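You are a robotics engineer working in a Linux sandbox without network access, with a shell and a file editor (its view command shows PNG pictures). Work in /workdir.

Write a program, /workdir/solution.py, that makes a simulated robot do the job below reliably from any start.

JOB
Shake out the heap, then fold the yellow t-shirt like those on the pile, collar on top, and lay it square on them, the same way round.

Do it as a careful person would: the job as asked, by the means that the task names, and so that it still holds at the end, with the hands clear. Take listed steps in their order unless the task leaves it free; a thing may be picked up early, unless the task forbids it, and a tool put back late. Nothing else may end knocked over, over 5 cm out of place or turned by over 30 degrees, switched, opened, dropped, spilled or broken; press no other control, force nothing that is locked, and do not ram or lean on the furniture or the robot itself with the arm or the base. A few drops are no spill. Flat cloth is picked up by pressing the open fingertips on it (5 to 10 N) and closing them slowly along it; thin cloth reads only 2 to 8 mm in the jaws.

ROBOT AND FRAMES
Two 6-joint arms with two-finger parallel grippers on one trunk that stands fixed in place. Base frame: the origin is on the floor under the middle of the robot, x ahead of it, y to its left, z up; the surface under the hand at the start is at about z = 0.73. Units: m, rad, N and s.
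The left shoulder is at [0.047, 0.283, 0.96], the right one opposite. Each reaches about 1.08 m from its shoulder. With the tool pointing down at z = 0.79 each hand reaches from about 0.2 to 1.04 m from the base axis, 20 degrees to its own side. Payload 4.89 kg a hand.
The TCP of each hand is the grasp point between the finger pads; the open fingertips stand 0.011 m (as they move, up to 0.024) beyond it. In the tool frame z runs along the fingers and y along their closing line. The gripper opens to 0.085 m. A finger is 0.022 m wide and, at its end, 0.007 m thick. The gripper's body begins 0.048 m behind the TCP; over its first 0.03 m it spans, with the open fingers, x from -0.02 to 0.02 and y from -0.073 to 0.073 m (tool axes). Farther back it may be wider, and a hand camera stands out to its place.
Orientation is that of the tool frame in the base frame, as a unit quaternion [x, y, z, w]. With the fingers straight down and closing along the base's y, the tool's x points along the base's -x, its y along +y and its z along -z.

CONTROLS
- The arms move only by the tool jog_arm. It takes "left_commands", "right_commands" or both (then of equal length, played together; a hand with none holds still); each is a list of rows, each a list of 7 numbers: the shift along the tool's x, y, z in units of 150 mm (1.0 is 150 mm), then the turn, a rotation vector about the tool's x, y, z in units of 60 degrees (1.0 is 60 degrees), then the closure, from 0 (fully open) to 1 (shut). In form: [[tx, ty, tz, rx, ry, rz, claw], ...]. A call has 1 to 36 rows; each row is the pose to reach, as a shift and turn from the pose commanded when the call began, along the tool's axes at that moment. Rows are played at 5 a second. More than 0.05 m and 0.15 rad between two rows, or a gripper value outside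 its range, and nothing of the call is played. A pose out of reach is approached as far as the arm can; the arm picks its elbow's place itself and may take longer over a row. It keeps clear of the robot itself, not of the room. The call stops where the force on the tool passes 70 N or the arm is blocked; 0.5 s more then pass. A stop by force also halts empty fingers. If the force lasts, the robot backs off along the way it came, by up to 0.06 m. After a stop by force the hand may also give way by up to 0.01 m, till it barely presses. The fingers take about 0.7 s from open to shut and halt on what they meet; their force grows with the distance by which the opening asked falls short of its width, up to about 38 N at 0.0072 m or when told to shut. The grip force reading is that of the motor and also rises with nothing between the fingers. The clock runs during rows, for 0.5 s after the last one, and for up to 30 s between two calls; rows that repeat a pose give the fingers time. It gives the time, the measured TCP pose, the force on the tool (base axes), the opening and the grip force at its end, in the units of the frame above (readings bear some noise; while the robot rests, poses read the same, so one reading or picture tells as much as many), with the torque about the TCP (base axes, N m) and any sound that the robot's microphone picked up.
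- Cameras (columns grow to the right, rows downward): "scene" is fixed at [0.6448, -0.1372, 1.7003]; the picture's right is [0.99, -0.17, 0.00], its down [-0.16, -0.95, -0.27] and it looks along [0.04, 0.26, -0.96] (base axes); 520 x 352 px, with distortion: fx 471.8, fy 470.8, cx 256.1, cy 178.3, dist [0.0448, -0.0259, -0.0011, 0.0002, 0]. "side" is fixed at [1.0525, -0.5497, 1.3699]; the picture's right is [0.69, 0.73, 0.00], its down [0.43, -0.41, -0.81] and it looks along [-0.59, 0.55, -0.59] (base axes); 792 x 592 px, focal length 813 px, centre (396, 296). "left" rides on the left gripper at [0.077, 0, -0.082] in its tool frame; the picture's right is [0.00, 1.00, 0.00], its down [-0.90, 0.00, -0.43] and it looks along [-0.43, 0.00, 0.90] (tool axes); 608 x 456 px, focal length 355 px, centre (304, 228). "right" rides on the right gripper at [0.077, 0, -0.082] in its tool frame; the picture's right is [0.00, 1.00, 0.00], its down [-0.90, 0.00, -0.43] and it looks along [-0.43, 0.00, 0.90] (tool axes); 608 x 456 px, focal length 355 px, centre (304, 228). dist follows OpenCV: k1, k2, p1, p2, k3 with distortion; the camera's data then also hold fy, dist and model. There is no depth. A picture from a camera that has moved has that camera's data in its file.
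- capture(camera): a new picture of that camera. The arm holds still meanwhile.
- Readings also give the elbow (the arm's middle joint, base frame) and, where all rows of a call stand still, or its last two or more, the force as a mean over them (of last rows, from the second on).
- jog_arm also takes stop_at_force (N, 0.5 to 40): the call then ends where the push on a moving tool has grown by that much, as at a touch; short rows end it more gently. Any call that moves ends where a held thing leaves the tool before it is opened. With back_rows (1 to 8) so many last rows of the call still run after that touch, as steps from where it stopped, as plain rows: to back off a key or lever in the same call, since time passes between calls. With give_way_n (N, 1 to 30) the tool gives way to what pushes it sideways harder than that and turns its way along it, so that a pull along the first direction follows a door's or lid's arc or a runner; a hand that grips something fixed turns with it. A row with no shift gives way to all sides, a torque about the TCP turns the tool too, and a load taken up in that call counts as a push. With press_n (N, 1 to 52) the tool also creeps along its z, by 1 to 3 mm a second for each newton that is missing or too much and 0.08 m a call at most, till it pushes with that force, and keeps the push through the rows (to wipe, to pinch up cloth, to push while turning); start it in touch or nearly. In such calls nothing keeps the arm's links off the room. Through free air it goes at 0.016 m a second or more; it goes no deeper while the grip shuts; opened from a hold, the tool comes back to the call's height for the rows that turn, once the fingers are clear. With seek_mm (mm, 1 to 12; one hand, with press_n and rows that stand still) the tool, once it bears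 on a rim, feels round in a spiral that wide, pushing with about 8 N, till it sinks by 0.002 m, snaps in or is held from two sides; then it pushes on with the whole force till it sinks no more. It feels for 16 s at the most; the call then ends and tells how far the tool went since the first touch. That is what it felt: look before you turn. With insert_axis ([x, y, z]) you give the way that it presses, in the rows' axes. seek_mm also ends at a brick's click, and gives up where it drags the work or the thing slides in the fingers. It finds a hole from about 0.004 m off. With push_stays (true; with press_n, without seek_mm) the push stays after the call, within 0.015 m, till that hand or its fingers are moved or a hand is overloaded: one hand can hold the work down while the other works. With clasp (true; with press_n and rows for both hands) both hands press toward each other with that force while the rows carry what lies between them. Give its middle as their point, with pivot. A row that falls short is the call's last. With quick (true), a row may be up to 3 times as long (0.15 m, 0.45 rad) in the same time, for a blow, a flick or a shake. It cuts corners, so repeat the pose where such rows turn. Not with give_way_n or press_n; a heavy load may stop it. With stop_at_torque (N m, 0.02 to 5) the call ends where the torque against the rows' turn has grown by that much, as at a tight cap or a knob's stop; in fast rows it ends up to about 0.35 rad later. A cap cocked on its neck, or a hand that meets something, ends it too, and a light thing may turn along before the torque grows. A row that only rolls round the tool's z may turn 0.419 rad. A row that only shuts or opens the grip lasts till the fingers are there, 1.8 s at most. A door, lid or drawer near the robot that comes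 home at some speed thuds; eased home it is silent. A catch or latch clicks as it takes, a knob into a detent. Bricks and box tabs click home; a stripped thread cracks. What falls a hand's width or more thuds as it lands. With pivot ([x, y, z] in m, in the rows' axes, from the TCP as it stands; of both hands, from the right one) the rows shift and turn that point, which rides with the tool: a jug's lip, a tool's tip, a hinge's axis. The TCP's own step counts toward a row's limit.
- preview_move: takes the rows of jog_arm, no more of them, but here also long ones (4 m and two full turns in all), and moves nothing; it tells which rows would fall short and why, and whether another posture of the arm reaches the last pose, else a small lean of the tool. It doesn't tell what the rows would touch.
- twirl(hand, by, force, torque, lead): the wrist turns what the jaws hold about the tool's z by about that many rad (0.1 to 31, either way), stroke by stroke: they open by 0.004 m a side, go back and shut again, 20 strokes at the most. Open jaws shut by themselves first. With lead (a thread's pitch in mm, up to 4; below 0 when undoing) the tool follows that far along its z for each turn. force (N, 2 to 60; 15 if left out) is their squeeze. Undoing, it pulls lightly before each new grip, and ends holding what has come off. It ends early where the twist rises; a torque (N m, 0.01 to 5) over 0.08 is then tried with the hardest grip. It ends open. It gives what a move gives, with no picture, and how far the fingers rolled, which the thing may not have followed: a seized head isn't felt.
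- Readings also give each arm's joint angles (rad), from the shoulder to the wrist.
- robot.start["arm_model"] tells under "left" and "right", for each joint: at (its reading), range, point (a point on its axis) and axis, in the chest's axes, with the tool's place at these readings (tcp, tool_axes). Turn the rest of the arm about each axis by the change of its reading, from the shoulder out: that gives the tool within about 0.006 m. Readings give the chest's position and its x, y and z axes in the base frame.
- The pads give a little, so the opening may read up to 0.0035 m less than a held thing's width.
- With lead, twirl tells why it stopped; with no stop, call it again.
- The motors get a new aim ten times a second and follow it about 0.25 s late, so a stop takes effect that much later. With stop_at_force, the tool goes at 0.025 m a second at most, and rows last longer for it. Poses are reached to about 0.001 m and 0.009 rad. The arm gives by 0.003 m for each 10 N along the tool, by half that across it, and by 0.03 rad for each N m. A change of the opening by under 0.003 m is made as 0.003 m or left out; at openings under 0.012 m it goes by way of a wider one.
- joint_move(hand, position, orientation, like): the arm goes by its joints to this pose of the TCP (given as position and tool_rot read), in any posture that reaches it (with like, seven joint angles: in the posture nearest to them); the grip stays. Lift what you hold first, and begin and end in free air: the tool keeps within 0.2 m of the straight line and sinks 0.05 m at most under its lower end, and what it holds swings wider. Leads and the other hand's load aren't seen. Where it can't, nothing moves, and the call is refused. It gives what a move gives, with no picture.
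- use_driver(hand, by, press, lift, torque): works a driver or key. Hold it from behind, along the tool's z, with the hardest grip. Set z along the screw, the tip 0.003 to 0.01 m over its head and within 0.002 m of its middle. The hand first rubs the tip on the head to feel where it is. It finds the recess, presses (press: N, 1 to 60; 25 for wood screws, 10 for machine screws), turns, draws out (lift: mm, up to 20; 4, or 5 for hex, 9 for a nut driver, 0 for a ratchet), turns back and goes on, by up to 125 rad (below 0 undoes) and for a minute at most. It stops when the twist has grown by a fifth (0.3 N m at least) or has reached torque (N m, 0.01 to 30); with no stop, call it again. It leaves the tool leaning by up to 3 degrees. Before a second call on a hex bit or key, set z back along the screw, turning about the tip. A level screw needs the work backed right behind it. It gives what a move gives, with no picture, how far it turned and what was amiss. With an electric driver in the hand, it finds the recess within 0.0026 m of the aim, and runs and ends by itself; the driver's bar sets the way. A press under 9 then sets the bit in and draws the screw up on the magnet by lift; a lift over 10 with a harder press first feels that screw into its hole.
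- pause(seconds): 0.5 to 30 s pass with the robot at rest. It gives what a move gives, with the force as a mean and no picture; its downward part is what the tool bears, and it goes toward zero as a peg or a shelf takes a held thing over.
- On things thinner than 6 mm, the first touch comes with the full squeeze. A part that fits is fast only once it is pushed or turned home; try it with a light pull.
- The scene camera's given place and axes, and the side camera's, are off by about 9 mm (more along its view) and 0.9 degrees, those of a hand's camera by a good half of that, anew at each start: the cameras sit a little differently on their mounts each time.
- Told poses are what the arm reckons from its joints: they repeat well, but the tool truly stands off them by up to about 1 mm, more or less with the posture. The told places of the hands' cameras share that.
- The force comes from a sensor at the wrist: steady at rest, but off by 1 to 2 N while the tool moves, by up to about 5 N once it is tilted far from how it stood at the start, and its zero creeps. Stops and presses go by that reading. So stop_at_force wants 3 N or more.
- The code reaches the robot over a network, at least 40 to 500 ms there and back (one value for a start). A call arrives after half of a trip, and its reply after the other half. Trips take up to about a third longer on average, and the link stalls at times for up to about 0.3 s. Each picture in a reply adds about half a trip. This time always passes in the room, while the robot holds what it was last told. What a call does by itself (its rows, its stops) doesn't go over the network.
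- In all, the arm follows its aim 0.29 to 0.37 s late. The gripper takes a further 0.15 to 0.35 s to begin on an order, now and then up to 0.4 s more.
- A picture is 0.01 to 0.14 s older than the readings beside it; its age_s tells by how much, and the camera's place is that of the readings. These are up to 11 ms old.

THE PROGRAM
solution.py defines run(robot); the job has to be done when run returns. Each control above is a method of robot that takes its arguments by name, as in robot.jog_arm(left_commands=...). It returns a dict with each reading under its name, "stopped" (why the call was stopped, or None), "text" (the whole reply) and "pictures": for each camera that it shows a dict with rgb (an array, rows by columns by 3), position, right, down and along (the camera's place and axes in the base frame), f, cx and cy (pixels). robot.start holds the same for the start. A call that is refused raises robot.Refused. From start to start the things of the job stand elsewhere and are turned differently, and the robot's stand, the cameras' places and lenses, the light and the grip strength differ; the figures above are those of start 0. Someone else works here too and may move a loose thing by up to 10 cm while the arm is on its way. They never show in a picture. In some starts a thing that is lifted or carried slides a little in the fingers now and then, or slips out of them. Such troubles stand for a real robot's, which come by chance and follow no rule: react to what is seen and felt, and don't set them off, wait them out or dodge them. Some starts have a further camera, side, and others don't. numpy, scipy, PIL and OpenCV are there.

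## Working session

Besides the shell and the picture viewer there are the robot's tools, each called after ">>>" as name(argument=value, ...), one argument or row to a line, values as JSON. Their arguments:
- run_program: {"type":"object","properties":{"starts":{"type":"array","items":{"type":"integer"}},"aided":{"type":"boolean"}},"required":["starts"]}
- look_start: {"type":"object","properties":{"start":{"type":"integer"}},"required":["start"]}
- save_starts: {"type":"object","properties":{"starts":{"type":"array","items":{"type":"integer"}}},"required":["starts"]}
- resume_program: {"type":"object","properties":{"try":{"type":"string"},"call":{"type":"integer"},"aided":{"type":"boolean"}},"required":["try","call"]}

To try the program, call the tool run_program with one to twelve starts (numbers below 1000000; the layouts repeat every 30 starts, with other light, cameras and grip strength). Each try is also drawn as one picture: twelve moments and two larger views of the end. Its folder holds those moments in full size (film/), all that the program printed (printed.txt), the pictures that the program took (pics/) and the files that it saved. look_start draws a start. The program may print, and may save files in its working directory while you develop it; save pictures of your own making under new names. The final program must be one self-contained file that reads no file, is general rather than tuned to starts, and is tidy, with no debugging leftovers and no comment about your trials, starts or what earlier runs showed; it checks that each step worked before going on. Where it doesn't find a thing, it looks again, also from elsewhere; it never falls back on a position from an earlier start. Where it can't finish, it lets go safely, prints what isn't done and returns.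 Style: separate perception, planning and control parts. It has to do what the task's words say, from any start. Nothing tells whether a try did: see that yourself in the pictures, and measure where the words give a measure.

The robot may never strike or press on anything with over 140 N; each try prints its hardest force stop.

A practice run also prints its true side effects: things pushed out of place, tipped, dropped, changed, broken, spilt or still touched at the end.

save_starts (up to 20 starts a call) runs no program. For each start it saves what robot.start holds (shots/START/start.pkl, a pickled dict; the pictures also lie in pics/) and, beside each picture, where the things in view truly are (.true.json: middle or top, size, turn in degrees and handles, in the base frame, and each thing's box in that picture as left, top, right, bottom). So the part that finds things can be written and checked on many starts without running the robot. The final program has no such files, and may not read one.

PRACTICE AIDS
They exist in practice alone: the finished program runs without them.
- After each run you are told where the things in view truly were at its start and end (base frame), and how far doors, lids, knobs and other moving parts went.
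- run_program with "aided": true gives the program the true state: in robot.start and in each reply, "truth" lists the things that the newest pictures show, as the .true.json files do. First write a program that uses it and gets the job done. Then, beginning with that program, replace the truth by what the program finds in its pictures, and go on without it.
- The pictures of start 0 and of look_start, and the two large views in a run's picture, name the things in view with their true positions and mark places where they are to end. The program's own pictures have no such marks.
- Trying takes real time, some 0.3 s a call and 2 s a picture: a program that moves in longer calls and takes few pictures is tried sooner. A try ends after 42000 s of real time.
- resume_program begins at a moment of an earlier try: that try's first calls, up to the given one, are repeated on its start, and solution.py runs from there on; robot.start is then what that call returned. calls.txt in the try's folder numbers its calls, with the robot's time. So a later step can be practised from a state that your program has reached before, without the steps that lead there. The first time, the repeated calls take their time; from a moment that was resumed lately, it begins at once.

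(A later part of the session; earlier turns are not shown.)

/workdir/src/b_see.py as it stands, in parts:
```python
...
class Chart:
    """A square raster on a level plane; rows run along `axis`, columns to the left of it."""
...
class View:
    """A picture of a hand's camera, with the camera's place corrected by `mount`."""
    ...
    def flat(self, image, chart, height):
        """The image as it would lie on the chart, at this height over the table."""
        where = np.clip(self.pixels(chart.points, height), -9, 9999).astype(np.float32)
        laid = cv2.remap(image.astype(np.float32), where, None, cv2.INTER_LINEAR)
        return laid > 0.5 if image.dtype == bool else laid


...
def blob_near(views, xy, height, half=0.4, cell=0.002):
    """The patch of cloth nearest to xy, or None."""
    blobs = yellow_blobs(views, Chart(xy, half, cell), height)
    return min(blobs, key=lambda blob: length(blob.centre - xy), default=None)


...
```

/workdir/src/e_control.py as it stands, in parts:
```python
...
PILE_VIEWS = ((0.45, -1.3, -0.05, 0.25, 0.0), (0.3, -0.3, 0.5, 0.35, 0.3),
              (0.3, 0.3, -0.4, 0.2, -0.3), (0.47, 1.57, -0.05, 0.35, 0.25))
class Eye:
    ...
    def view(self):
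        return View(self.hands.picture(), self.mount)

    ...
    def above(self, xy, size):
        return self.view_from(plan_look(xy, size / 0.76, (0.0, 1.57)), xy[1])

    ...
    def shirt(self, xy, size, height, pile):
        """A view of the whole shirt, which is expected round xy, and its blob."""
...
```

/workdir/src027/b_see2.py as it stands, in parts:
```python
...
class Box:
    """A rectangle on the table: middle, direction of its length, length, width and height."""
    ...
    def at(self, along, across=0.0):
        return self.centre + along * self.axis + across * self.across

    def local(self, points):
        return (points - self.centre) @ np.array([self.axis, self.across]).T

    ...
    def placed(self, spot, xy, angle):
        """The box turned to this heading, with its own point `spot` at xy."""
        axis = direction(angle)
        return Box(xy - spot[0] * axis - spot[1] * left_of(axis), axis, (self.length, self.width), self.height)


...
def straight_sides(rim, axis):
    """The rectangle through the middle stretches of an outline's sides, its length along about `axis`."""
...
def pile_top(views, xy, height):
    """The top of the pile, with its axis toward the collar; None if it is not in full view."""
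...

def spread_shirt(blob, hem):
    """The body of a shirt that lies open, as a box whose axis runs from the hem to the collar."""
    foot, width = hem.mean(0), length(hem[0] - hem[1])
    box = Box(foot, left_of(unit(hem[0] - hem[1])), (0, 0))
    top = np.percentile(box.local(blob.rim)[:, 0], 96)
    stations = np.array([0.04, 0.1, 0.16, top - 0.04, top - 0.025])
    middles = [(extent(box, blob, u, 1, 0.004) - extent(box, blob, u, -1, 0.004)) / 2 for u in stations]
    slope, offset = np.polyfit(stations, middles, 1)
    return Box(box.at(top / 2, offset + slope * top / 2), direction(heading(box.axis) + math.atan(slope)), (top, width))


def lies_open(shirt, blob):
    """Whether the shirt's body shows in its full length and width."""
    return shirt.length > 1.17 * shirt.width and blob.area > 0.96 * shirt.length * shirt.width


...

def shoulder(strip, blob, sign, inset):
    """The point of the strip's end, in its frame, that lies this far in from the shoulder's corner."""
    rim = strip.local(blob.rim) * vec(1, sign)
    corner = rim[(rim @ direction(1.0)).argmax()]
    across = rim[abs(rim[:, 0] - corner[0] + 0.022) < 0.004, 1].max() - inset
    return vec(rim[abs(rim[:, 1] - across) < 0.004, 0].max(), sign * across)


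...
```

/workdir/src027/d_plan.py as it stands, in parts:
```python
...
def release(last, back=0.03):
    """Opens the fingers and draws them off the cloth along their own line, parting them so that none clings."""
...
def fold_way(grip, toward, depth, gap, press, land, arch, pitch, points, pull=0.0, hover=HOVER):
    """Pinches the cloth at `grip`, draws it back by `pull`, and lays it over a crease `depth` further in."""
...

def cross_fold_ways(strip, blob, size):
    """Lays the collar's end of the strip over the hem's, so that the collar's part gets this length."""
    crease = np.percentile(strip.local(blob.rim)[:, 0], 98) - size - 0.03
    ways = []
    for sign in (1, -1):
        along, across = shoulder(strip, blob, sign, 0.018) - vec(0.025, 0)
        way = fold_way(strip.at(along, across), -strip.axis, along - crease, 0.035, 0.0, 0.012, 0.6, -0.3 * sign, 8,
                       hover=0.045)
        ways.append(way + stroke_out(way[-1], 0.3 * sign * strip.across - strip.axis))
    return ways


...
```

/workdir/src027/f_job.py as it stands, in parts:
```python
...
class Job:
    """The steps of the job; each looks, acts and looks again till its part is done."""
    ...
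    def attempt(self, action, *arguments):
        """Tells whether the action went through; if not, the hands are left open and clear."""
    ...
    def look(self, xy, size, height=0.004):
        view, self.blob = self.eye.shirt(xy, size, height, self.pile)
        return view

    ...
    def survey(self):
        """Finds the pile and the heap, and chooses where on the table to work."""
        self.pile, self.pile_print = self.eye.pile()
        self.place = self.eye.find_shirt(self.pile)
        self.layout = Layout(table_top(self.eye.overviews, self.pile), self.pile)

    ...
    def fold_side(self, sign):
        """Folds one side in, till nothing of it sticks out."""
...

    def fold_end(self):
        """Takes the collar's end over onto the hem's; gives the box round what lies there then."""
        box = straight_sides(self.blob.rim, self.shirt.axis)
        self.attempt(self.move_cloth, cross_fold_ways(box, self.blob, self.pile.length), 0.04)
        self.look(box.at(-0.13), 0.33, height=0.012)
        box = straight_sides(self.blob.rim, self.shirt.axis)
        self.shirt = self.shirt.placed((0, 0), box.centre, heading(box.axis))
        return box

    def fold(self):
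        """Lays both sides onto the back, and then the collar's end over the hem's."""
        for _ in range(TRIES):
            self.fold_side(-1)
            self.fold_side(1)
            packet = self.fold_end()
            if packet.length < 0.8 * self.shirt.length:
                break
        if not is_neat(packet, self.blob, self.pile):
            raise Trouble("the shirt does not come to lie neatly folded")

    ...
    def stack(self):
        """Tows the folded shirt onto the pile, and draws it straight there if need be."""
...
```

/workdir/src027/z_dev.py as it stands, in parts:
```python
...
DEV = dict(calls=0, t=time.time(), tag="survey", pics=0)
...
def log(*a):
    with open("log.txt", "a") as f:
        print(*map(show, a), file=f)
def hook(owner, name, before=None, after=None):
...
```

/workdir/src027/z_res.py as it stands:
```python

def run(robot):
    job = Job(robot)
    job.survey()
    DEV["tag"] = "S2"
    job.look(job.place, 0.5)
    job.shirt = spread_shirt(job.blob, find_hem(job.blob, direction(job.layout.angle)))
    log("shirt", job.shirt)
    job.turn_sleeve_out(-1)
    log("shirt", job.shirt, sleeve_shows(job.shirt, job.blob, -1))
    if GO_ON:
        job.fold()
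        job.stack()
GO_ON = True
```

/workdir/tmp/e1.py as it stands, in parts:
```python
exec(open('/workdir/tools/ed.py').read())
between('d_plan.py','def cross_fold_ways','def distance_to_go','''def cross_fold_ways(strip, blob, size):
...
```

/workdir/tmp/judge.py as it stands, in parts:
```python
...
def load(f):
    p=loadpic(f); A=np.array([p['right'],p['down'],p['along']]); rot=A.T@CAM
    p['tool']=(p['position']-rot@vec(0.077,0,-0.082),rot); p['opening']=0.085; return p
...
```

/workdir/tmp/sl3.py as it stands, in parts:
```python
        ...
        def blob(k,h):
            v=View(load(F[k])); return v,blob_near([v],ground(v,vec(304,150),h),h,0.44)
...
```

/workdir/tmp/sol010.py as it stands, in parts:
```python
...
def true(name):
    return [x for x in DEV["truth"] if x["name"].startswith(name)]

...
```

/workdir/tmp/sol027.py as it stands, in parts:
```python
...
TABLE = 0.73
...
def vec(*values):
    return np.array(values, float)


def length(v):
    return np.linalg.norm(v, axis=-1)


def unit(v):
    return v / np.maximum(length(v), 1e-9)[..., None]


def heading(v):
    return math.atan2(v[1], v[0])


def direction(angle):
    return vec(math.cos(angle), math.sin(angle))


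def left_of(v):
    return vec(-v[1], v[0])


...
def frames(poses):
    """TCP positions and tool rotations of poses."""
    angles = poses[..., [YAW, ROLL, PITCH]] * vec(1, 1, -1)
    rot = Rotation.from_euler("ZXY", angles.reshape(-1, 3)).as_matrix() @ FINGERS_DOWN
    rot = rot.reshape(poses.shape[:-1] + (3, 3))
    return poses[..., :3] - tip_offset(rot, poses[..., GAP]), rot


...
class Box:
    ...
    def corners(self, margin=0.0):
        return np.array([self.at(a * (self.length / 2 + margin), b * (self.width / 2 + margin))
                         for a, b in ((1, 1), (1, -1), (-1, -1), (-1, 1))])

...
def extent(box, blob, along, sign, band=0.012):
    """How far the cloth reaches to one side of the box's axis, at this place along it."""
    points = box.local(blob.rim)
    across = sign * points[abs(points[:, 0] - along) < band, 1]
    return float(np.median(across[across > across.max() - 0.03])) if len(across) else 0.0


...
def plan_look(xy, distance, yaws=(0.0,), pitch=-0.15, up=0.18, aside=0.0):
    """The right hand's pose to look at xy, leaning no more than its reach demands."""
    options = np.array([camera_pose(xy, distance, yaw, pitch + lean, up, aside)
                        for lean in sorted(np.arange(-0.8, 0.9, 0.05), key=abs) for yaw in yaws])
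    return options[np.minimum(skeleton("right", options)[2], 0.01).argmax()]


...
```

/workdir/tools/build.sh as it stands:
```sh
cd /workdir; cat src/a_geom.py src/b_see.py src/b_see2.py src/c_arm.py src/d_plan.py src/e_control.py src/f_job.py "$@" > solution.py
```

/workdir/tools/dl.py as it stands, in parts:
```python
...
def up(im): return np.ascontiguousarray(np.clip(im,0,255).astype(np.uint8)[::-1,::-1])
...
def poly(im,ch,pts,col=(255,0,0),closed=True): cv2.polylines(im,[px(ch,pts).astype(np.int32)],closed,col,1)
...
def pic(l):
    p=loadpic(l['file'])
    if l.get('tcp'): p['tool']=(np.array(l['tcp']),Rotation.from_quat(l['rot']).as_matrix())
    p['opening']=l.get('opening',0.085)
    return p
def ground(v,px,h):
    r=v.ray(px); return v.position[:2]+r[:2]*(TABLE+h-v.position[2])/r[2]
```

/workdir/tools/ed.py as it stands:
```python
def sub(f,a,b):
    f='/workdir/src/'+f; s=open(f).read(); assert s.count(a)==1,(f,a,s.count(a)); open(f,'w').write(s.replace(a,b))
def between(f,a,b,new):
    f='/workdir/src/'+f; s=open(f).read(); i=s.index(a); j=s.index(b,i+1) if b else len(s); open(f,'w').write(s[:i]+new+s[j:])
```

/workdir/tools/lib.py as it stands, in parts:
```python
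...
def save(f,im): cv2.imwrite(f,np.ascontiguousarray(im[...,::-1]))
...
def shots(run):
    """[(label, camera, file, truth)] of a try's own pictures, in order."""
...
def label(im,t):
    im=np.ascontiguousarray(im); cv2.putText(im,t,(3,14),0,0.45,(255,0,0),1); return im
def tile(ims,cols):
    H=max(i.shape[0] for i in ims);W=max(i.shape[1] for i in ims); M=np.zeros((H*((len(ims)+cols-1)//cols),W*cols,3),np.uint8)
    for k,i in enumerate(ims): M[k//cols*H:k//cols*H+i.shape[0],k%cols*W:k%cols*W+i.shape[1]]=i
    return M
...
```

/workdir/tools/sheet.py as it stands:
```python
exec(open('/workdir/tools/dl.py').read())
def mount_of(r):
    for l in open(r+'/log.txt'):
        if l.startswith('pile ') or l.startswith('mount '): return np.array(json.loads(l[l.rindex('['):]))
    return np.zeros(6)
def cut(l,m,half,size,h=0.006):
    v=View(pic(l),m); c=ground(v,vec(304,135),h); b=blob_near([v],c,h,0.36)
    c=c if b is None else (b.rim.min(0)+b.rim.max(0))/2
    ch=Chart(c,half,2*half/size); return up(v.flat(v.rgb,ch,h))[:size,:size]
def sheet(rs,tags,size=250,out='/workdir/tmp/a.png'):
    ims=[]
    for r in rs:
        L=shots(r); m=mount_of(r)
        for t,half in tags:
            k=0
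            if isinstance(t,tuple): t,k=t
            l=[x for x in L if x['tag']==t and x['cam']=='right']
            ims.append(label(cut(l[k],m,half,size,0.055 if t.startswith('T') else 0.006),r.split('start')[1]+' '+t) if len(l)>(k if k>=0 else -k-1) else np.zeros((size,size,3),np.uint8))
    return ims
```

View /workdir/tmp/a.png

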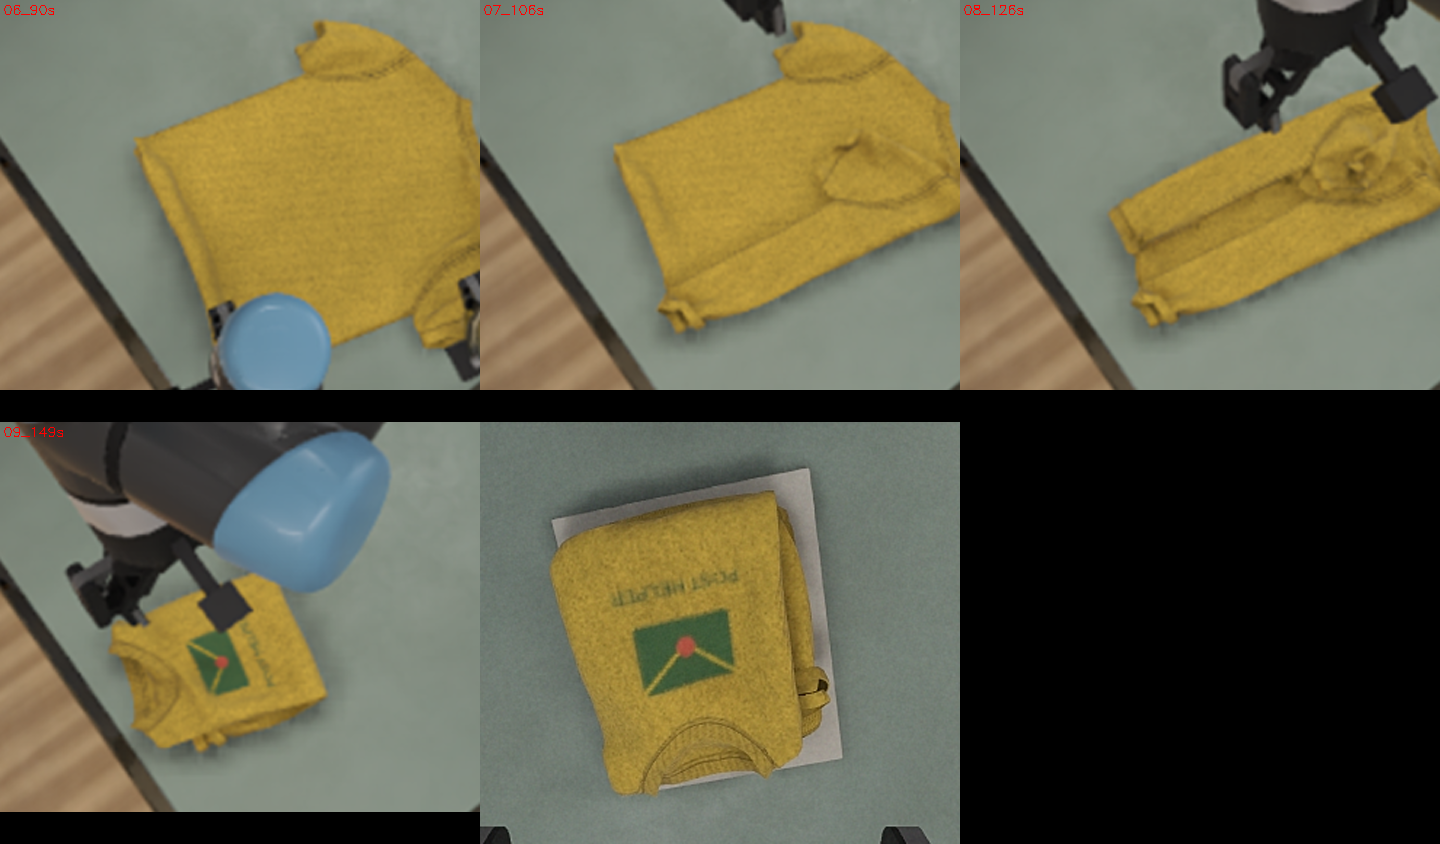

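```bash
cd /workdir; grep -n "steep" src/*.py; python3 - <<'EOF'
exec(open('/workdir/tools/dl.py').read())
# camera heights of the pile views over the layouts
import pickle
for d in range(30):
    J=json.load(open(f'/workdir/shots/{d}/pics/000_scene.true.json'))
    T=[t for c in ('scene','side','right') if os.path.exists(f'/workdir/shots/{d}/pics/000_{c}.true.json') for t in json.load(open(f'/workdir/shots/{d}/pics/000_{c}.true.json'))['things'] if 'folded' in t['name'] or 'board' in t['name']]
    if not T: continue
    xy=vec(*T[0]['centre'][:2]); out=[]
    for distance,yaw,*aim in PILE_VIEWS:
        p=plan_look(xy,distance,(yaw,),*aim); tcp,rot=frames(p); c=tcp+rot@vec(0.077,0,-0.082)
        out.append('%.2f/%2.0f'%(c[2]-TABLE,math.degrees(math.atan2(length(c[:2]-xy),c[2]-TABLE))))
    print(d,xy,out)
EOF
sed -n 28,46p runs/027_start3012/calls.txt
```

```text
src/d_plan.py:10:TOW_SLOPE = 0.85                    # how steeply it comes down at the end
src/d_plan.py:211:        """The hand stays steep enough to see the print, tilts for more reach, and leans to lay the corner down.
src/e_control.py:125:            steep = [view for view in views if view.position[2] > TABLE + 0.33]
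src/e_control.py:126:            pile = pile_top(steep, xy, height) if misfit < 2 else None
4 [ 0.624 -0.648] ['0.44/ 9', '0.24/38', '0.28/19', '0.46/14']
6 [ 0.522 -0.766] ['0.44/ 9', '0.24/38', '0.28/19', '0.46/14']
9 [ 0.478 -0.686] ['0.44/ 9', '0.24/38', '0.28/19', '0.46/14']
10 [ 0.605 -0.593] ['0.44/ 9', '0.24/38', '0.28/19', '0.46/14']
12 [ 0.535 -0.664] ['0.44/ 9', '0.24/38', '0.28/19', '0.46/14']
14 [ 0.488 -0.506] ['0.44/ 9', '0.27/24', '0.28/19', '0.46/14']
17 [ 0.513 -0.644] ['0.44/ 9', '0.24/38', '0.28/19', '0.46/14']
18 [ 0.594 -0.812] ['0.44/ 9', '0.24/38', '0.28/19', '0.46/14']
21 [ 0.527 -0.699] ['0.44/ 9', '0.24/38', '0.28/19', '0.46/14']
23 [ 0.653 -0.401] ['0.44/ 9', '0.24/38', '0.28/19', '0.46/14']
28 77.4 s jog_arm
29 81.2 s jog_arm
30 85.0 s jog_arm
31 85.3 s capture
32 90.0 s jog_arm
33 90.3 s capture
34 97.8 s jog_arm
35 102.3 s jog_arm
36 106.0 s jog_arm
37 106.3 s capture
38 110.6 s jog_arm
39 110.9 s capture
40 118.2 s jog_arm
41 122.7 s jog_arm
42 126.4 s jog_arm
43 126.7 s capture
44 132.3 s jog_arm
45 132.6 s capture
46 139.6 s jog_arm
```

```bash
cd /workdir; python3 - <<'EOF'
exec(open('/workdir/tools/ed.py').read())
sub('e_control.py','''            steep = [view for view in views if view.position[2] > TABLE + 0.33]
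            pile = pile_top(steep, xy, height) if misfit < 2 else None
''','''            from_above = [view for view in views if view.position[2] > TABLE + 0.33]
            pile = pile_top(from_above, xy, height) if misfit < 2 else None
''')
sub('b_see2.py','''def shoulder(strip, blob, sign, inset):''','''def hem_flare(strip, blob, sign):
    """The outermost point of one side of the hem's end, in the strip's frame, and how far it stands out."""
    rim = strip.local(blob.rim)
    end = rim[rim[:, 0] < 0.06 - strip.length / 2]
    tip = end[sign * end[:, 1] > (sign * end[:, 1]).max() - 0.003].mean(0)
    return tip, sign * tip[1] - strip.width / 2


def shoulder(strip, blob, sign, inset):''')
sub('d_plan.py','''def cross_fold_ways(strip, blob, size):''','''def tuck_way(strip, tip, sign):
    """Lays a corner of the hem that stands out over the side onto the strip."""
    way = fold_way(strip.at(tip[0], tip[1] - sign * 0.008), -sign * strip.across, 0.04, 0.03, 0.0, 0.011, 0.65, 0.0, 4)
    return way + release(way[-1])


def cross_fold_ways(strip, blob, size):''')
sub('f_job.py','''    def fold_end(self):''','''    def tuck_corners(self):
        """Lays in the corners of the hem that stand out beyond the folded sides."""
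        for sign in (-1, 1):
            strip = straight_sides(self.blob.rim, self.shirt.axis)
            tip, flare = hem_flare(strip, self.blob, sign)
            if flare > 0.011:
                self.attempt(self.move_cloth, [tuck_way(strip, tip, sign)])
                self.look(strip.centre, 0.36, 0.006)

    def fold_end(self):''')
sub('f_job.py','''            self.fold_side(1)
''','''            self.fold_side(1)
            self.tuck_corners()
''')
open('/workdir/src/z_res.py','w').write('''
hook(None, "hem_flare", after=lambda r, s, b, sign: log("flare", sign, r[0], r[1], s))
def run(robot):
    job = Job(robot)
    job.survey()
    DEV["tag"] = "F2"
    job.look(job.place, 0.36, 0.006)
    job.shirt = straight_sides(job.blob.rim, -direction(job.layout.angle))
    log("state", job.place, job.shirt)
    tip, _ = hem_flare(job.shirt, job.blob, -1)
    job.eye.above(job.shirt.at(*tip), 0.2)
    job.tuck_corners()
    hem_flare(straight_sides(job.blob.rim, job.shirt.axis), job.blob, -1)
    job.eye.above(job.shirt.at(*tip), 0.2)
    log("packet", job.fold_end())
''')
EOF
sh tools/build.sh src/z_dev.py src/z_vars.py src/z_res.py; python3 -c "import solution"
```

```text
(no output)
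```

>>> resume_program(
  try="027_start3012",
  call=45,
)

```text
start 3012: the program ran to its end; ended at 191 s after 24 calls; force stops 0; side effects: none; picture: runs/033_start3012/film.png
truly, at the start (base frame, m): yellow t-shirt middle [0.732, -0.088, 0.762], its own corners (two of the hem, then the upper outer ends) [[0.661, -0.124, 0.731], [0.724, -0.087, 0.731], [0.817, -0.159, 0.731], [0.651, -0.04, 0.731]], the middle of its top edge [0.818, -0.075, 0.735], 20% lying open; red tape gun middle [0.656, 0.374, 0.759], turned 10.0 degrees; folded yellow t-shirt middle [0.536, -0.664, 0.769], turned -78.0 degrees
truly, at the end (base frame, m): yellow t-shirt middle [0.613, -0.068, 0.746], its own corners (two of the hem, then the upper outer ends) [[0.574, 0.017, 0.741], [0.637, -0.028, 0.756], [0.66, -0.078, 0.744], [0.65, -0.062, 0.752]], the middle of its top edge [0.656, 0.039, 0.732], 26% lying open; red tape gun middle [0.656, 0.374, 0.759], turned 10.0 degrees
```

```bash
cd /workdir; cut -c1-220 runs/033_start3012/log.txt | tail -28; cat > tmp/v1.py <<'EOF'
exec(open('/workdir/tools/sheet.py').read())
r=sys.argv[1]; L=shots(r); m=mount_of(r)
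ims=[]
for l in L[int(sys.argv[2]):]:
    im=pic(l)['rgb']; ims.append(label(im[:400,60:550],l['tag']+' %d'%l['call']))
save('/workdir/tmp/a.png',tile(ims,4,0.85))
EOF
python3 tmp/v1.py runs/033_start3012 6
```

```text
#7 t=149.1 survey 10 rows 2s l[0.498, 0.6, 0.28, -0.594, 0.099, -0.001] f[0.0, -0.0, 0.0] o0.0499 r[0.58, -0.563, 0.165, 0.3, -0.404, -0.004] f[-1.0, -0.0, -1.0] o0.0851
#8 PIC 4 survey 
#9 t=152.9 survey 12 rows 2s l[0.499, 0.6, 0.28, -0.602, 0.099, -0.003] f[-0.0, -0.0, 0.0] o0.0499 r[0.639, -0.623, 0.359, 1.571, -0.051, 0.003] f[-1.0, 0.0, -0.0] o0.0851
#10 PIC 5 survey 
pile [0.5294, -0.6639] 0.2126 0.2138 0.1780 0.0416 [0.0021, -0.0032, -0.0023, -0.0033, 0.0019, -0.0032]
#11 t=157.4 survey 14 rows 3s l[0.5, 0.6, 0.28, -0.6, 0.099, -0.003] f[0.0, -0.0, 1.0] o0.0499 r[0.503, -0.08, 0.501, -0.006, -0.056, -0.002] f[0.0, 0.0, -1.0] o0.0851
#12 PIC 6 survey 
table 0.3 0.085 [0.42, -0.185] [0.63, 0.005] 1.309 0.0
#13 t=160.4 F2 8 rows 2s l[0.499, 0.308, 0.28, -0.6, 0.097, -0.001] f[0.0, -0.0, 0.0] o0.0499 r[0.574, -0.192, 0.365, 0.002, -0.148, 0.004] f[0.0, -0.0, -0.0] o0.0851
#14 PIC 7 F2 
state [0.5672, -0.1916] [0.5734, -0.192] -1.8411 0.4125 0.1736 0.0000
flare -1 [-0.174, -0.0873] 0.0005 [0.5734, -0.192] -1.8411 0.4125 0.1736 0.0000
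#15 t=164.2 F2 8 rows 2s l[0.499, 0.498, 0.28, -0.602, 0.099, -0.003] f[0.0, -0.0, 0.0] o0.0499 r[0.567, -0.0, 0.156, -0.0, -0.146, 0.004] f[0.0, -0.0, 0.0] o0.0851
#16 PIC 8 F2 
flare -1 [-0.174, -0.0873] 0.0005 [0.5734, -0.192] -1.8411 0.4125 0.1736 0.0000
flare 1 [-0.1561, 0.0715] -0.0153 [0.5734, -0.192] -1.8411 0.4125 0.1736 0.0000
flare -1 [-0.174, -0.0873] 0.0005 [0.5734, -0.192] -1.8411 0.4125 0.1736 0.0000
#17 t=166.8 F2 1 rows 2s l[0.499, 0.499, 0.28, -0.6, 0.099, -0.003] f[0.0, -1.0, 0.0] o0.0499 r[0.567, 0.0, 0.157, -0.0, -0.146, 0.004] f[0.0, -0.0, 0.0] o0.0851
#18 PIC 9 F2 
strip [0.5734, -0.192] -1.8411 0.4125 0.1736 0.0000 0.8896
#19 t=173.7 X 22 rows 4s l[0.463, -0.336, 0.044, -0.272, 0.296, -0.002] f[1.0, 0.0, 0.0] o0.0349 r[0.599, -0.379, 0.044, -0.265, -0.298, 0.005] f[0.0, 0.0, 0.0] o0.0352
#20 PIC 10 X 
shift 0.002
#21 t=181.1 X 5 rows 74s r[0.6, -0.379, 0.004, -0.266, -0.294, 0.001] f[0.0, 2.0, 11.0] o0.0038 l[0.463, -0.336, 0.004, -0.27, 0.308, 0.001] f[1.0, 0.0, 7.0] o0.0077
#22 t=187.5 X 25 rows 62s r[0.731, 0.042, 0.089, -0.268, 0.002, -0.208] f[-0.0, -1.0, -1.0] o0.0605 l[0.562, 0.079, 0.088, -0.271, 0.599, -0.21] f[1.0, 0.0, -1.0] o0.0595
#23 t=190.4 X 10 rows 3s l[0.499, 0.434, 0.28, -0.604, 0.102, 0.0] f[0.0, -0.0, 0.0] o0.0509 r[0.62, -0.067, 0.326, 0.002, -0.144, 0.004] f[1.0, 1.0, 0.0] o0.0851
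#24 PIC 11 X 
packet [0.6092, -0.0628] -1.8687 0.2100 0.1795 0.0000
```

View /workdir/tmp/a.png

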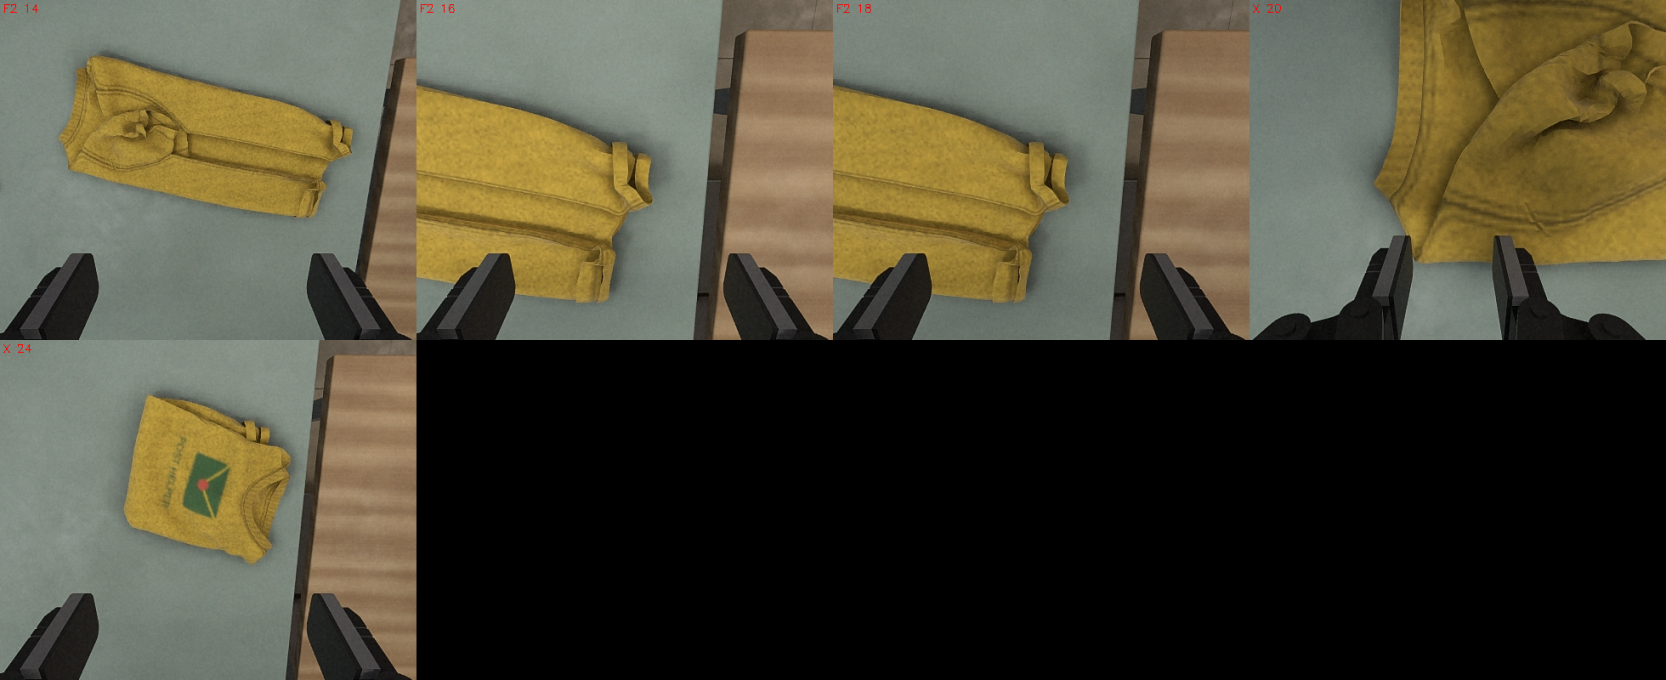

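```bash
cd /workdir; cat > tmp/v2.py <<'EOF'
exec(open('/workdir/tools/sheet.py').read())
ims=[]
for r in sys.argv[1:]:
    L=shots(r); m=mount_of(r)
    a=[l for l in L if l['tag']=='F2'][0]; b=[l for l in L if l['tag']=='X'][-1]
    va,vb=View(pic(a),m),View(pic(b),m)
    A=blob_near([va],ground(va,vec(304,160),0.006),0.006)
    S=straight_sides(A.rim,vec(-0.2,-1))
    ch=Chart(S.centre,0.25,0.001,S.axis)
    print([ (u,round(extent(S,A,u,1,0.006),3),round(extent(S,A,u,-1,0.006),3)) for u in (-0.18,-0.16,-0.14,-0.1,-0.05,0,0.05,0.1,0.14,0.16)])
    print([shoulder(S,A,s,0.018) for s in (1,-1)])
    for v,h in ((va,0.006),(vb,0.018)):
        im=up(v.flat(v.rgb,ch,h)); poly(im,ch,A.rim,(255,0,0)); poly(im,ch,S.corners(),(0,0,255)); ims.append(im[:,100:400])
save('/workdir/tmp/a.png',tile(ims,4,1.4))
EOF
python3 tmp/v2.py runs/033_start3012 runs/030_start4042
```

```text
[(-0.18, 0.069, 0.088), (-0.16, 0.071, 0.082), (-0.14, 0.074, 0.086), (-0.1, 0.079, 0.091), (-0.05, 0.084, 0.089), (0, 0.086, 0.086), (0.05, 0.087, 0.083), (0.1, 0.09, 0.082), (0.14, 0.091, 0.083), (0.16, 0.09, 0.082)]
[array([0.20059641, 0.07219644]), array([ 0.1929964 , -0.06531395])]
[(-0.18, 0.082, 0.082), (-0.16, 0.082, 0.084), (-0.14, 0.083, 0.084), (-0.1, 0.085, 0.086), (-0.05, 0.085, 0.086), (0, 0.085, 0.085), (0.05, 0.085, 0.085), (0.1, 0.087, 0.085), (0.14, 0.088, 0.085), (0.16, 0.086, 0.083)]
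[array([0.20009523, 0.06692026]), array([ 0.20351743, -0.06635697])]
```

View /workdir/tmp/a.png

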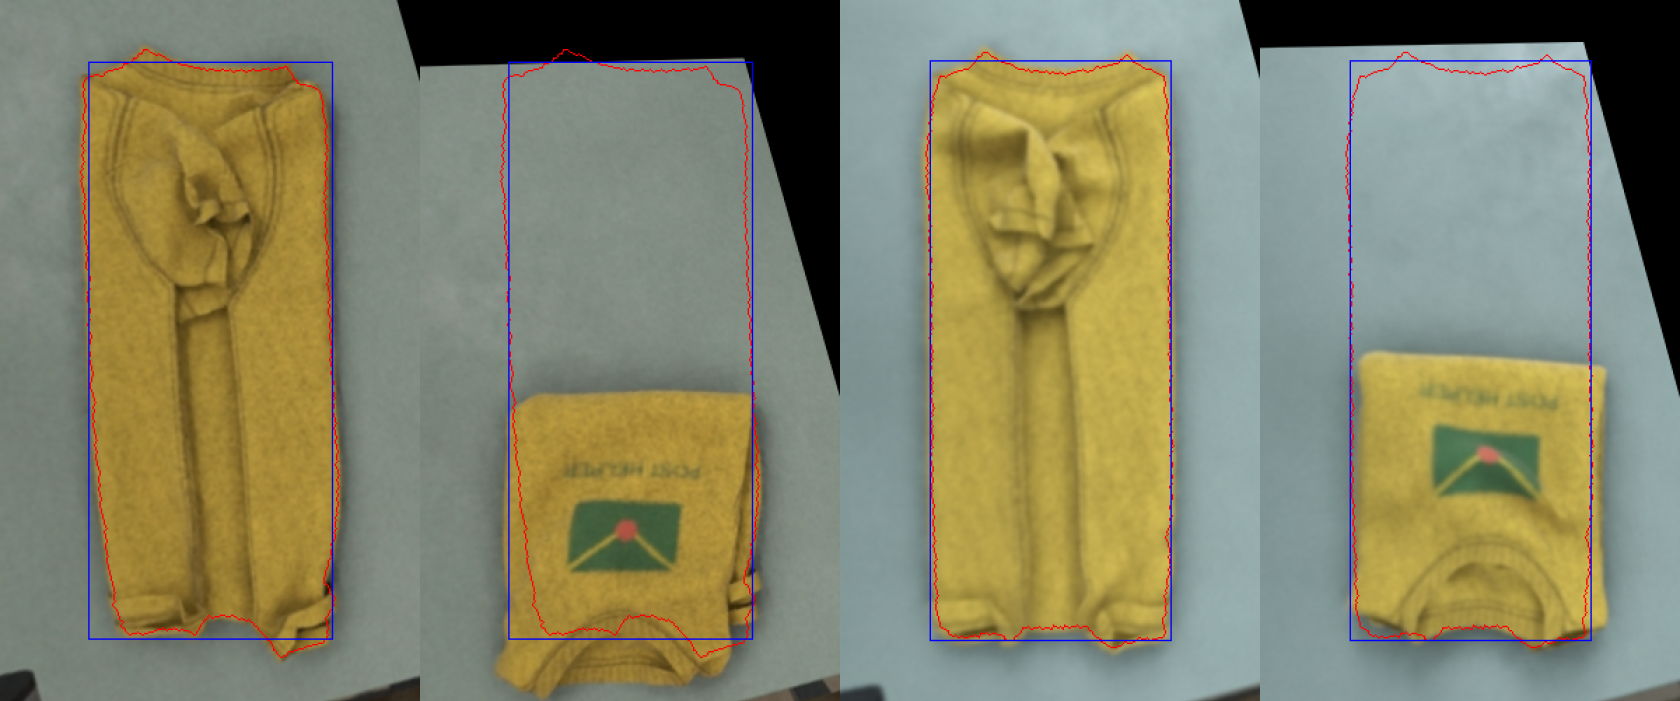

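```bash
cd /workdir; python3 - <<'EOF'
exec(open('/workdir/tools/ed.py').read())
between('b_see2.py','def hem_flare','def shoulder','')
between('d_plan.py','def tuck_way','def cross_fold_ways','')
between('f_job.py','    def tuck_corners','    def fold_end','')
sub('f_job.py','''            self.tuck_corners()
''','')
between('b_see2.py','def spread_shirt','def lies_open','''def centred(box, blob, stations):
    """The box shifted and turned onto the line through the cloth's middles at these places along it."""
    middles = [(extent(box, blob, u, 1, 0.004) - extent(box, blob, u, -1, 0.004)) / 2 for u in stations]
    slope, offset = np.polyfit(stations, middles, 1)
    return box.placed((0, 0), box.at(0, offset), heading(box.axis) + math.atan(slope))


def spread_shirt(blob, hem):
    """The body of a shirt that lies open, as a box whose axis runs from the hem to the collar."""
    foot, axis = hem.mean(0), left_of(unit(hem[0] - hem[1]))
    top = np.percentile((blob.rim - foot) @ axis, 96)
    body = Box(foot + axis * top / 2, axis, (top, length(hem[0] - hem[1])))
    return centred(body, blob, vec(0.04, 0.1, 0.16, top - 0.04, top - 0.025) - top / 2)


''')
sub('f_job.py','''        box = straight_sides(self.blob.rim, self.shirt.axis)
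        self.attempt(self.move_cloth, cross_fold_ways(box, self.blob, self.pile.length), 0.04)
        self.look(box.at(-0.13), 0.33, height=0.012)
''','''        strip = straight_sides(self.blob.rim, self.shirt.axis)
        strip = centred(strip, self.blob, strip.length * vec(-0.4, -0.33, 0.3, 0.38))
        self.attempt(self.move_cloth, cross_fold_ways(strip, self.blob, self.pile.length), 0.04)
        self.look(strip.at(-0.13), 0.33, height=0.012)
''')
open('/workdir/src/z_res.py','w').write('''
def run(robot):
    job = Job(robot)
    job.survey()
    DEV["tag"] = "F2"
    job.look(job.place, 0.36, 0.006)
    job.shirt = straight_sides(job.blob.rim, -direction(job.layout.angle))
    log("packet", job.fold_end())
    job.stack()
''')
EOF
diff -r src027 src | head -120; sh tools/build.sh src/z_dev.py src/z_vars.py src/z_res.py; python3 -c "import solution"
```

```text
diff -r src027/b_see.py src/b_see.py
27a28
>         self.yellow = yellow_cloth(self.rgb)
29,30d29
<         yellowness = (np.minimum(red, green) - blue) / (red + green + blue + 12)
<         self.yellow = (yellowness > 0.16) & (green > 0.66 * red)
65a65,73
> 
> 
> def yellow_cloth(rgb):
>     """The strongly yellow pixels, and the bright ones that glare has paled but that are less red than wood."""
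>     red, green, blue = np.moveaxis(rgb, -1, 0)
>     yellowness, redness = np.array([np.minimum(red, green) - blue, red - green]) / (red + green + blue + 12)
>     strongest_near = cv2.dilate(cv2.GaussianBlur(yellowness, (0, 0), 1.5), disc(5))
>     paled = (yellowness > np.maximum(0.8 * strongest_near, 0.1)) & (yellowness > redness + 0.075) & (green > 90)
>     return ((yellowness > 0.16) | paled) & (green > 0.66 * red)
diff -r src027/b_see2.py src/b_see2.py
169,174c169,170
< def spread_shirt(blob, hem):
<     """The body of a shirt that lies open, as a box whose axis runs from the hem to the collar."""
<     foot, width = hem.mean(0), length(hem[0] - hem[1])
<     box = Box(foot, left_of(unit(hem[0] - hem[1])), (0, 0))
<     top = np.percentile(box.local(blob.rim)[:, 0], 96)
<     stations = np.array([0.04, 0.1, 0.16, top - 0.04, top - 0.025])
---
> def centred(box, blob, stations):
>     """The box shifted and turned onto the line through the cloth's middles at these places along it."""
177c173,181
<     return Box(box.at(top / 2, offset + slope * top / 2), direction(heading(box.axis) + math.atan(slope)), (top, width))
---
>     return box.placed((0, 0), box.at(0, offset), heading(box.axis) + math.atan(slope))
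> 
> 
> def spread_shirt(blob, hem):
>     """The body of a shirt that lies open, as a box whose axis runs from the hem to the collar."""
>     foot, axis = hem.mean(0), left_of(unit(hem[0] - hem[1]))
>     top = np.percentile((blob.rim - foot) @ axis, 96)
>     body = Box(foot + axis * top / 2, axis, (top, length(hem[0] - hem[1])))
>     return centred(body, blob, vec(0.04, 0.1, 0.16, top - 0.04, top - 0.025) - top / 2)
diff -r src027/e_control.py src/e_control.py
125c125,126
<             pile = pile_top(views, xy, height) if misfit < 2 else None
---
>             from_above = [view for view in views if view.position[2] > TABLE + 0.33]
>             pile = pile_top(from_above, xy, height) if misfit < 2 else None
diff -r src027/f_job.py src/f_job.py
140,142c140,143
<         box = straight_sides(self.blob.rim, self.shirt.axis)
<         self.attempt(self.move_cloth, cross_fold_ways(box, self.blob, self.pile.length), 0.04)
<         self.look(box.at(-0.13), 0.33, height=0.012)
---
>         strip = straight_sides(self.blob.rim, self.shirt.axis)
>         strip = centred(strip, self.blob, strip.length * vec(-0.4, -0.33, 0.3, 0.38))
>         self.attempt(self.move_cloth, cross_fold_ways(strip, self.blob, self.pile.length), 0.04)
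>         self.look(strip.at(-0.13), 0.33, height=0.012)
diff -r src027/z_res.py src/z_res.py
5,14c5,9
<     DEV["tag"] = "S2"
<     job.look(job.place, 0.5)
<     job.shirt = spread_shirt(job.blob, find_hem(job.blob, direction(job.layout.angle)))
<     log("shirt", job.shirt)
<     job.turn_sleeve_out(-1)
<     log("shirt", job.shirt, sleeve_shows(job.shirt, job.blob, -1))
<     if GO_ON:
<         job.fold()
<         job.stack()
< GO_ON = True
---
>     DEV["tag"] = "F2"
>     job.look(job.place, 0.36, 0.006)
>     job.shirt = straight_sides(job.blob.rim, -direction(job.layout.angle))
>     log("packet", job.fold_end())
>     job.stack()
```

>>> resume_program(
  try="027_start3012",
  call=45,
)

```text
start 3012: the program ran to its end; ended at 236 s after 42 calls; force stops 0; side effects: none; picture: runs/034_start3012/film.png
truly, at the start (base frame, m): yellow t-shirt middle [0.732, -0.088, 0.762], its own corners (two of the hem, then the upper outer ends) [[0.661, -0.124, 0.731], [0.724, -0.087, 0.731], [0.817, -0.159, 0.731], [0.651, -0.04, 0.731]], the middle of its top edge [0.818, -0.075, 0.735], 20% lying open; red tape gun middle [0.656, 0.374, 0.759], turned 10.0 degrees; folded yellow t-shirt middle [0.536, -0.664, 0.769], turned -78.0 degrees
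truly, at the end (base frame, m): yellow t-shirt middle [0.537, -0.67, 0.795], its own corners (two of the hem, then the upper outer ends) [[0.599, -0.607, 0.796], [0.596, -0.669, 0.797], [0.56, -0.699, 0.791], [0.552, -0.702, 0.801]], the middle of its top edge [0.638, -0.654, 0.786], 25% lying open; folded yellow t-shirt middle [0.535, -0.664, 0.769], turned -78.0 degrees; folded yellow t-shirt middle [0.54, -0.657, 0.748], turned -81.0 degrees; pile board middle [0.54, -0.659, 0.734], turned -79.0 degrees; red tape gun middle [0.656, 0.374, 0.759], turned 10.0 degrees
```

```bash
cd /workdir; grep -E "^(strip|packet|laid)" runs/034_start3012/log.txt; python3 tmp/v2.py runs/034_start3012; python3 - <<'EOF'
exec(open('/workdir/tools/sheet.py').read())
r='/workdir/runs/034_start3012'; L=shots(r)
a=cv2.imread('/workdir/tmp/a.png')[...,::-1][:,420:840]
ims=[a]+[cv2.resize(pic(l)['rgb'][:330,130:480],None,fx=1.2,fy=1.2) for l in L if l['tag'] in 'LE']
save('/workdir/tmp/a.png',tile(ims,4))
EOF
```

```text
strip [0.5726, -0.1928] -1.8054 0.4113 0.1733 0.0000 0.8904
packet [0.6025, -0.0689] -1.8226 0.2076 0.1714 0.0000
packet [0.6024, -0.069] 1.3210 0.2069 0.1712 0.0000 [-0.016, 0.0004] 0.9073
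laid [0.5361, -0.6743] 0.1542 0.2069 0.1712 0.0000 [0.0042, -0.0115] -0.0586 0.0177 0.011
[(-0.18, 0.069, 0.087), (-0.16, 0.071, 0.082), (-0.14, 0.074, 0.087), (-0.1, 0.079, 0.091), (-0.05, 0.083, 0.088), (0, 0.086, 0.086), (0.05, 0.087, 0.084), (0.1, 0.089, 0.082), (0.14, 0.091, 0.083), (0.16, 0.09, 0.081)]
[array([0.20058232, 0.07271795]), array([ 0.19495031, -0.06320276])]
```

View /workdir/tmp/a.png

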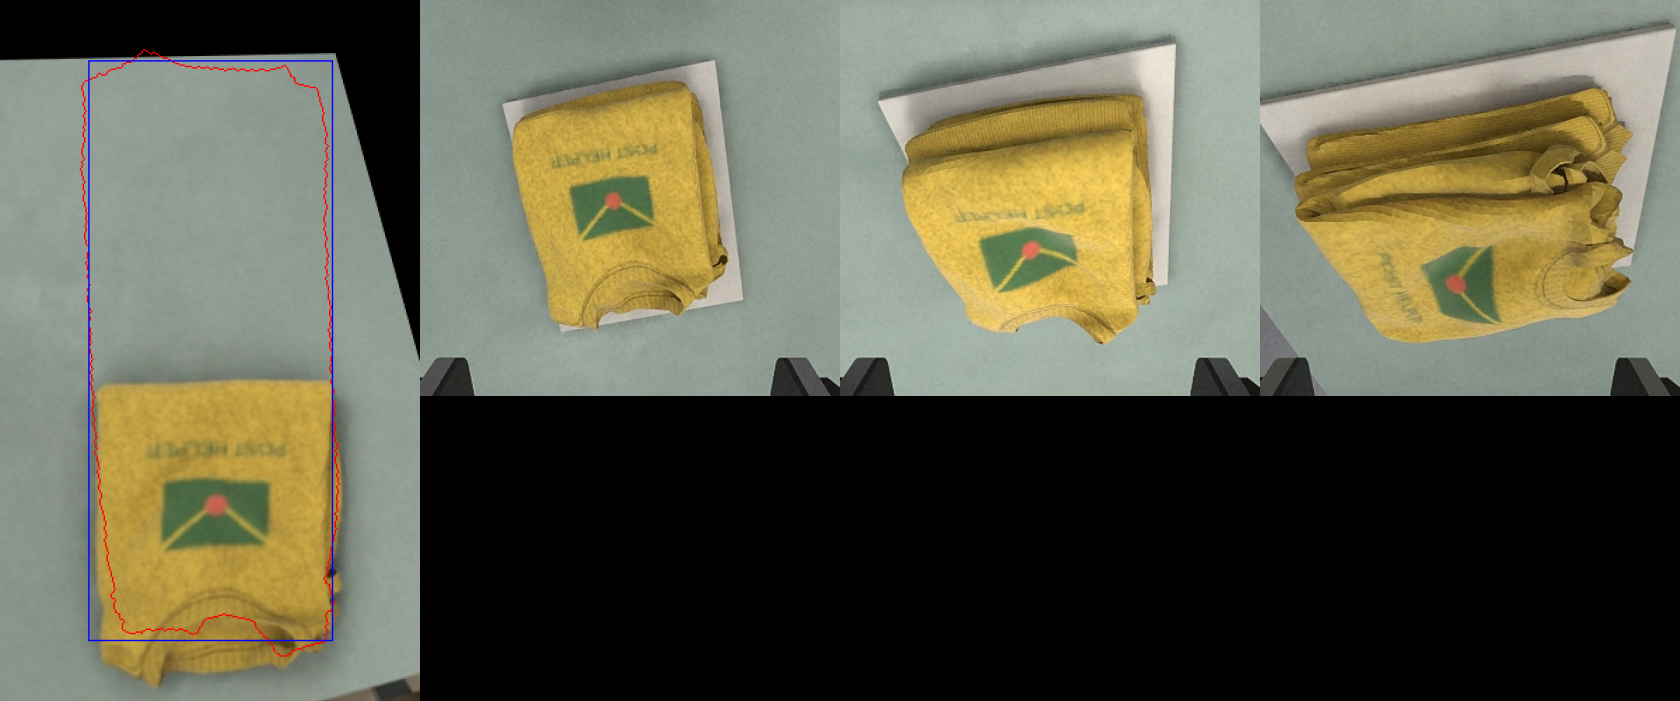

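```bash
cd /workdir; sh tools/build.sh; python3 -c "import solution"; python3 -m pyflakes solution.py 2>/dev/null; grep -c "hook\|DEV" solution.py; awk 'length>121' solution.py | wc -l; cp solution.py tmp/sol035.py; rm -rf src035; cp -r src src035
```

```text
0
0
```

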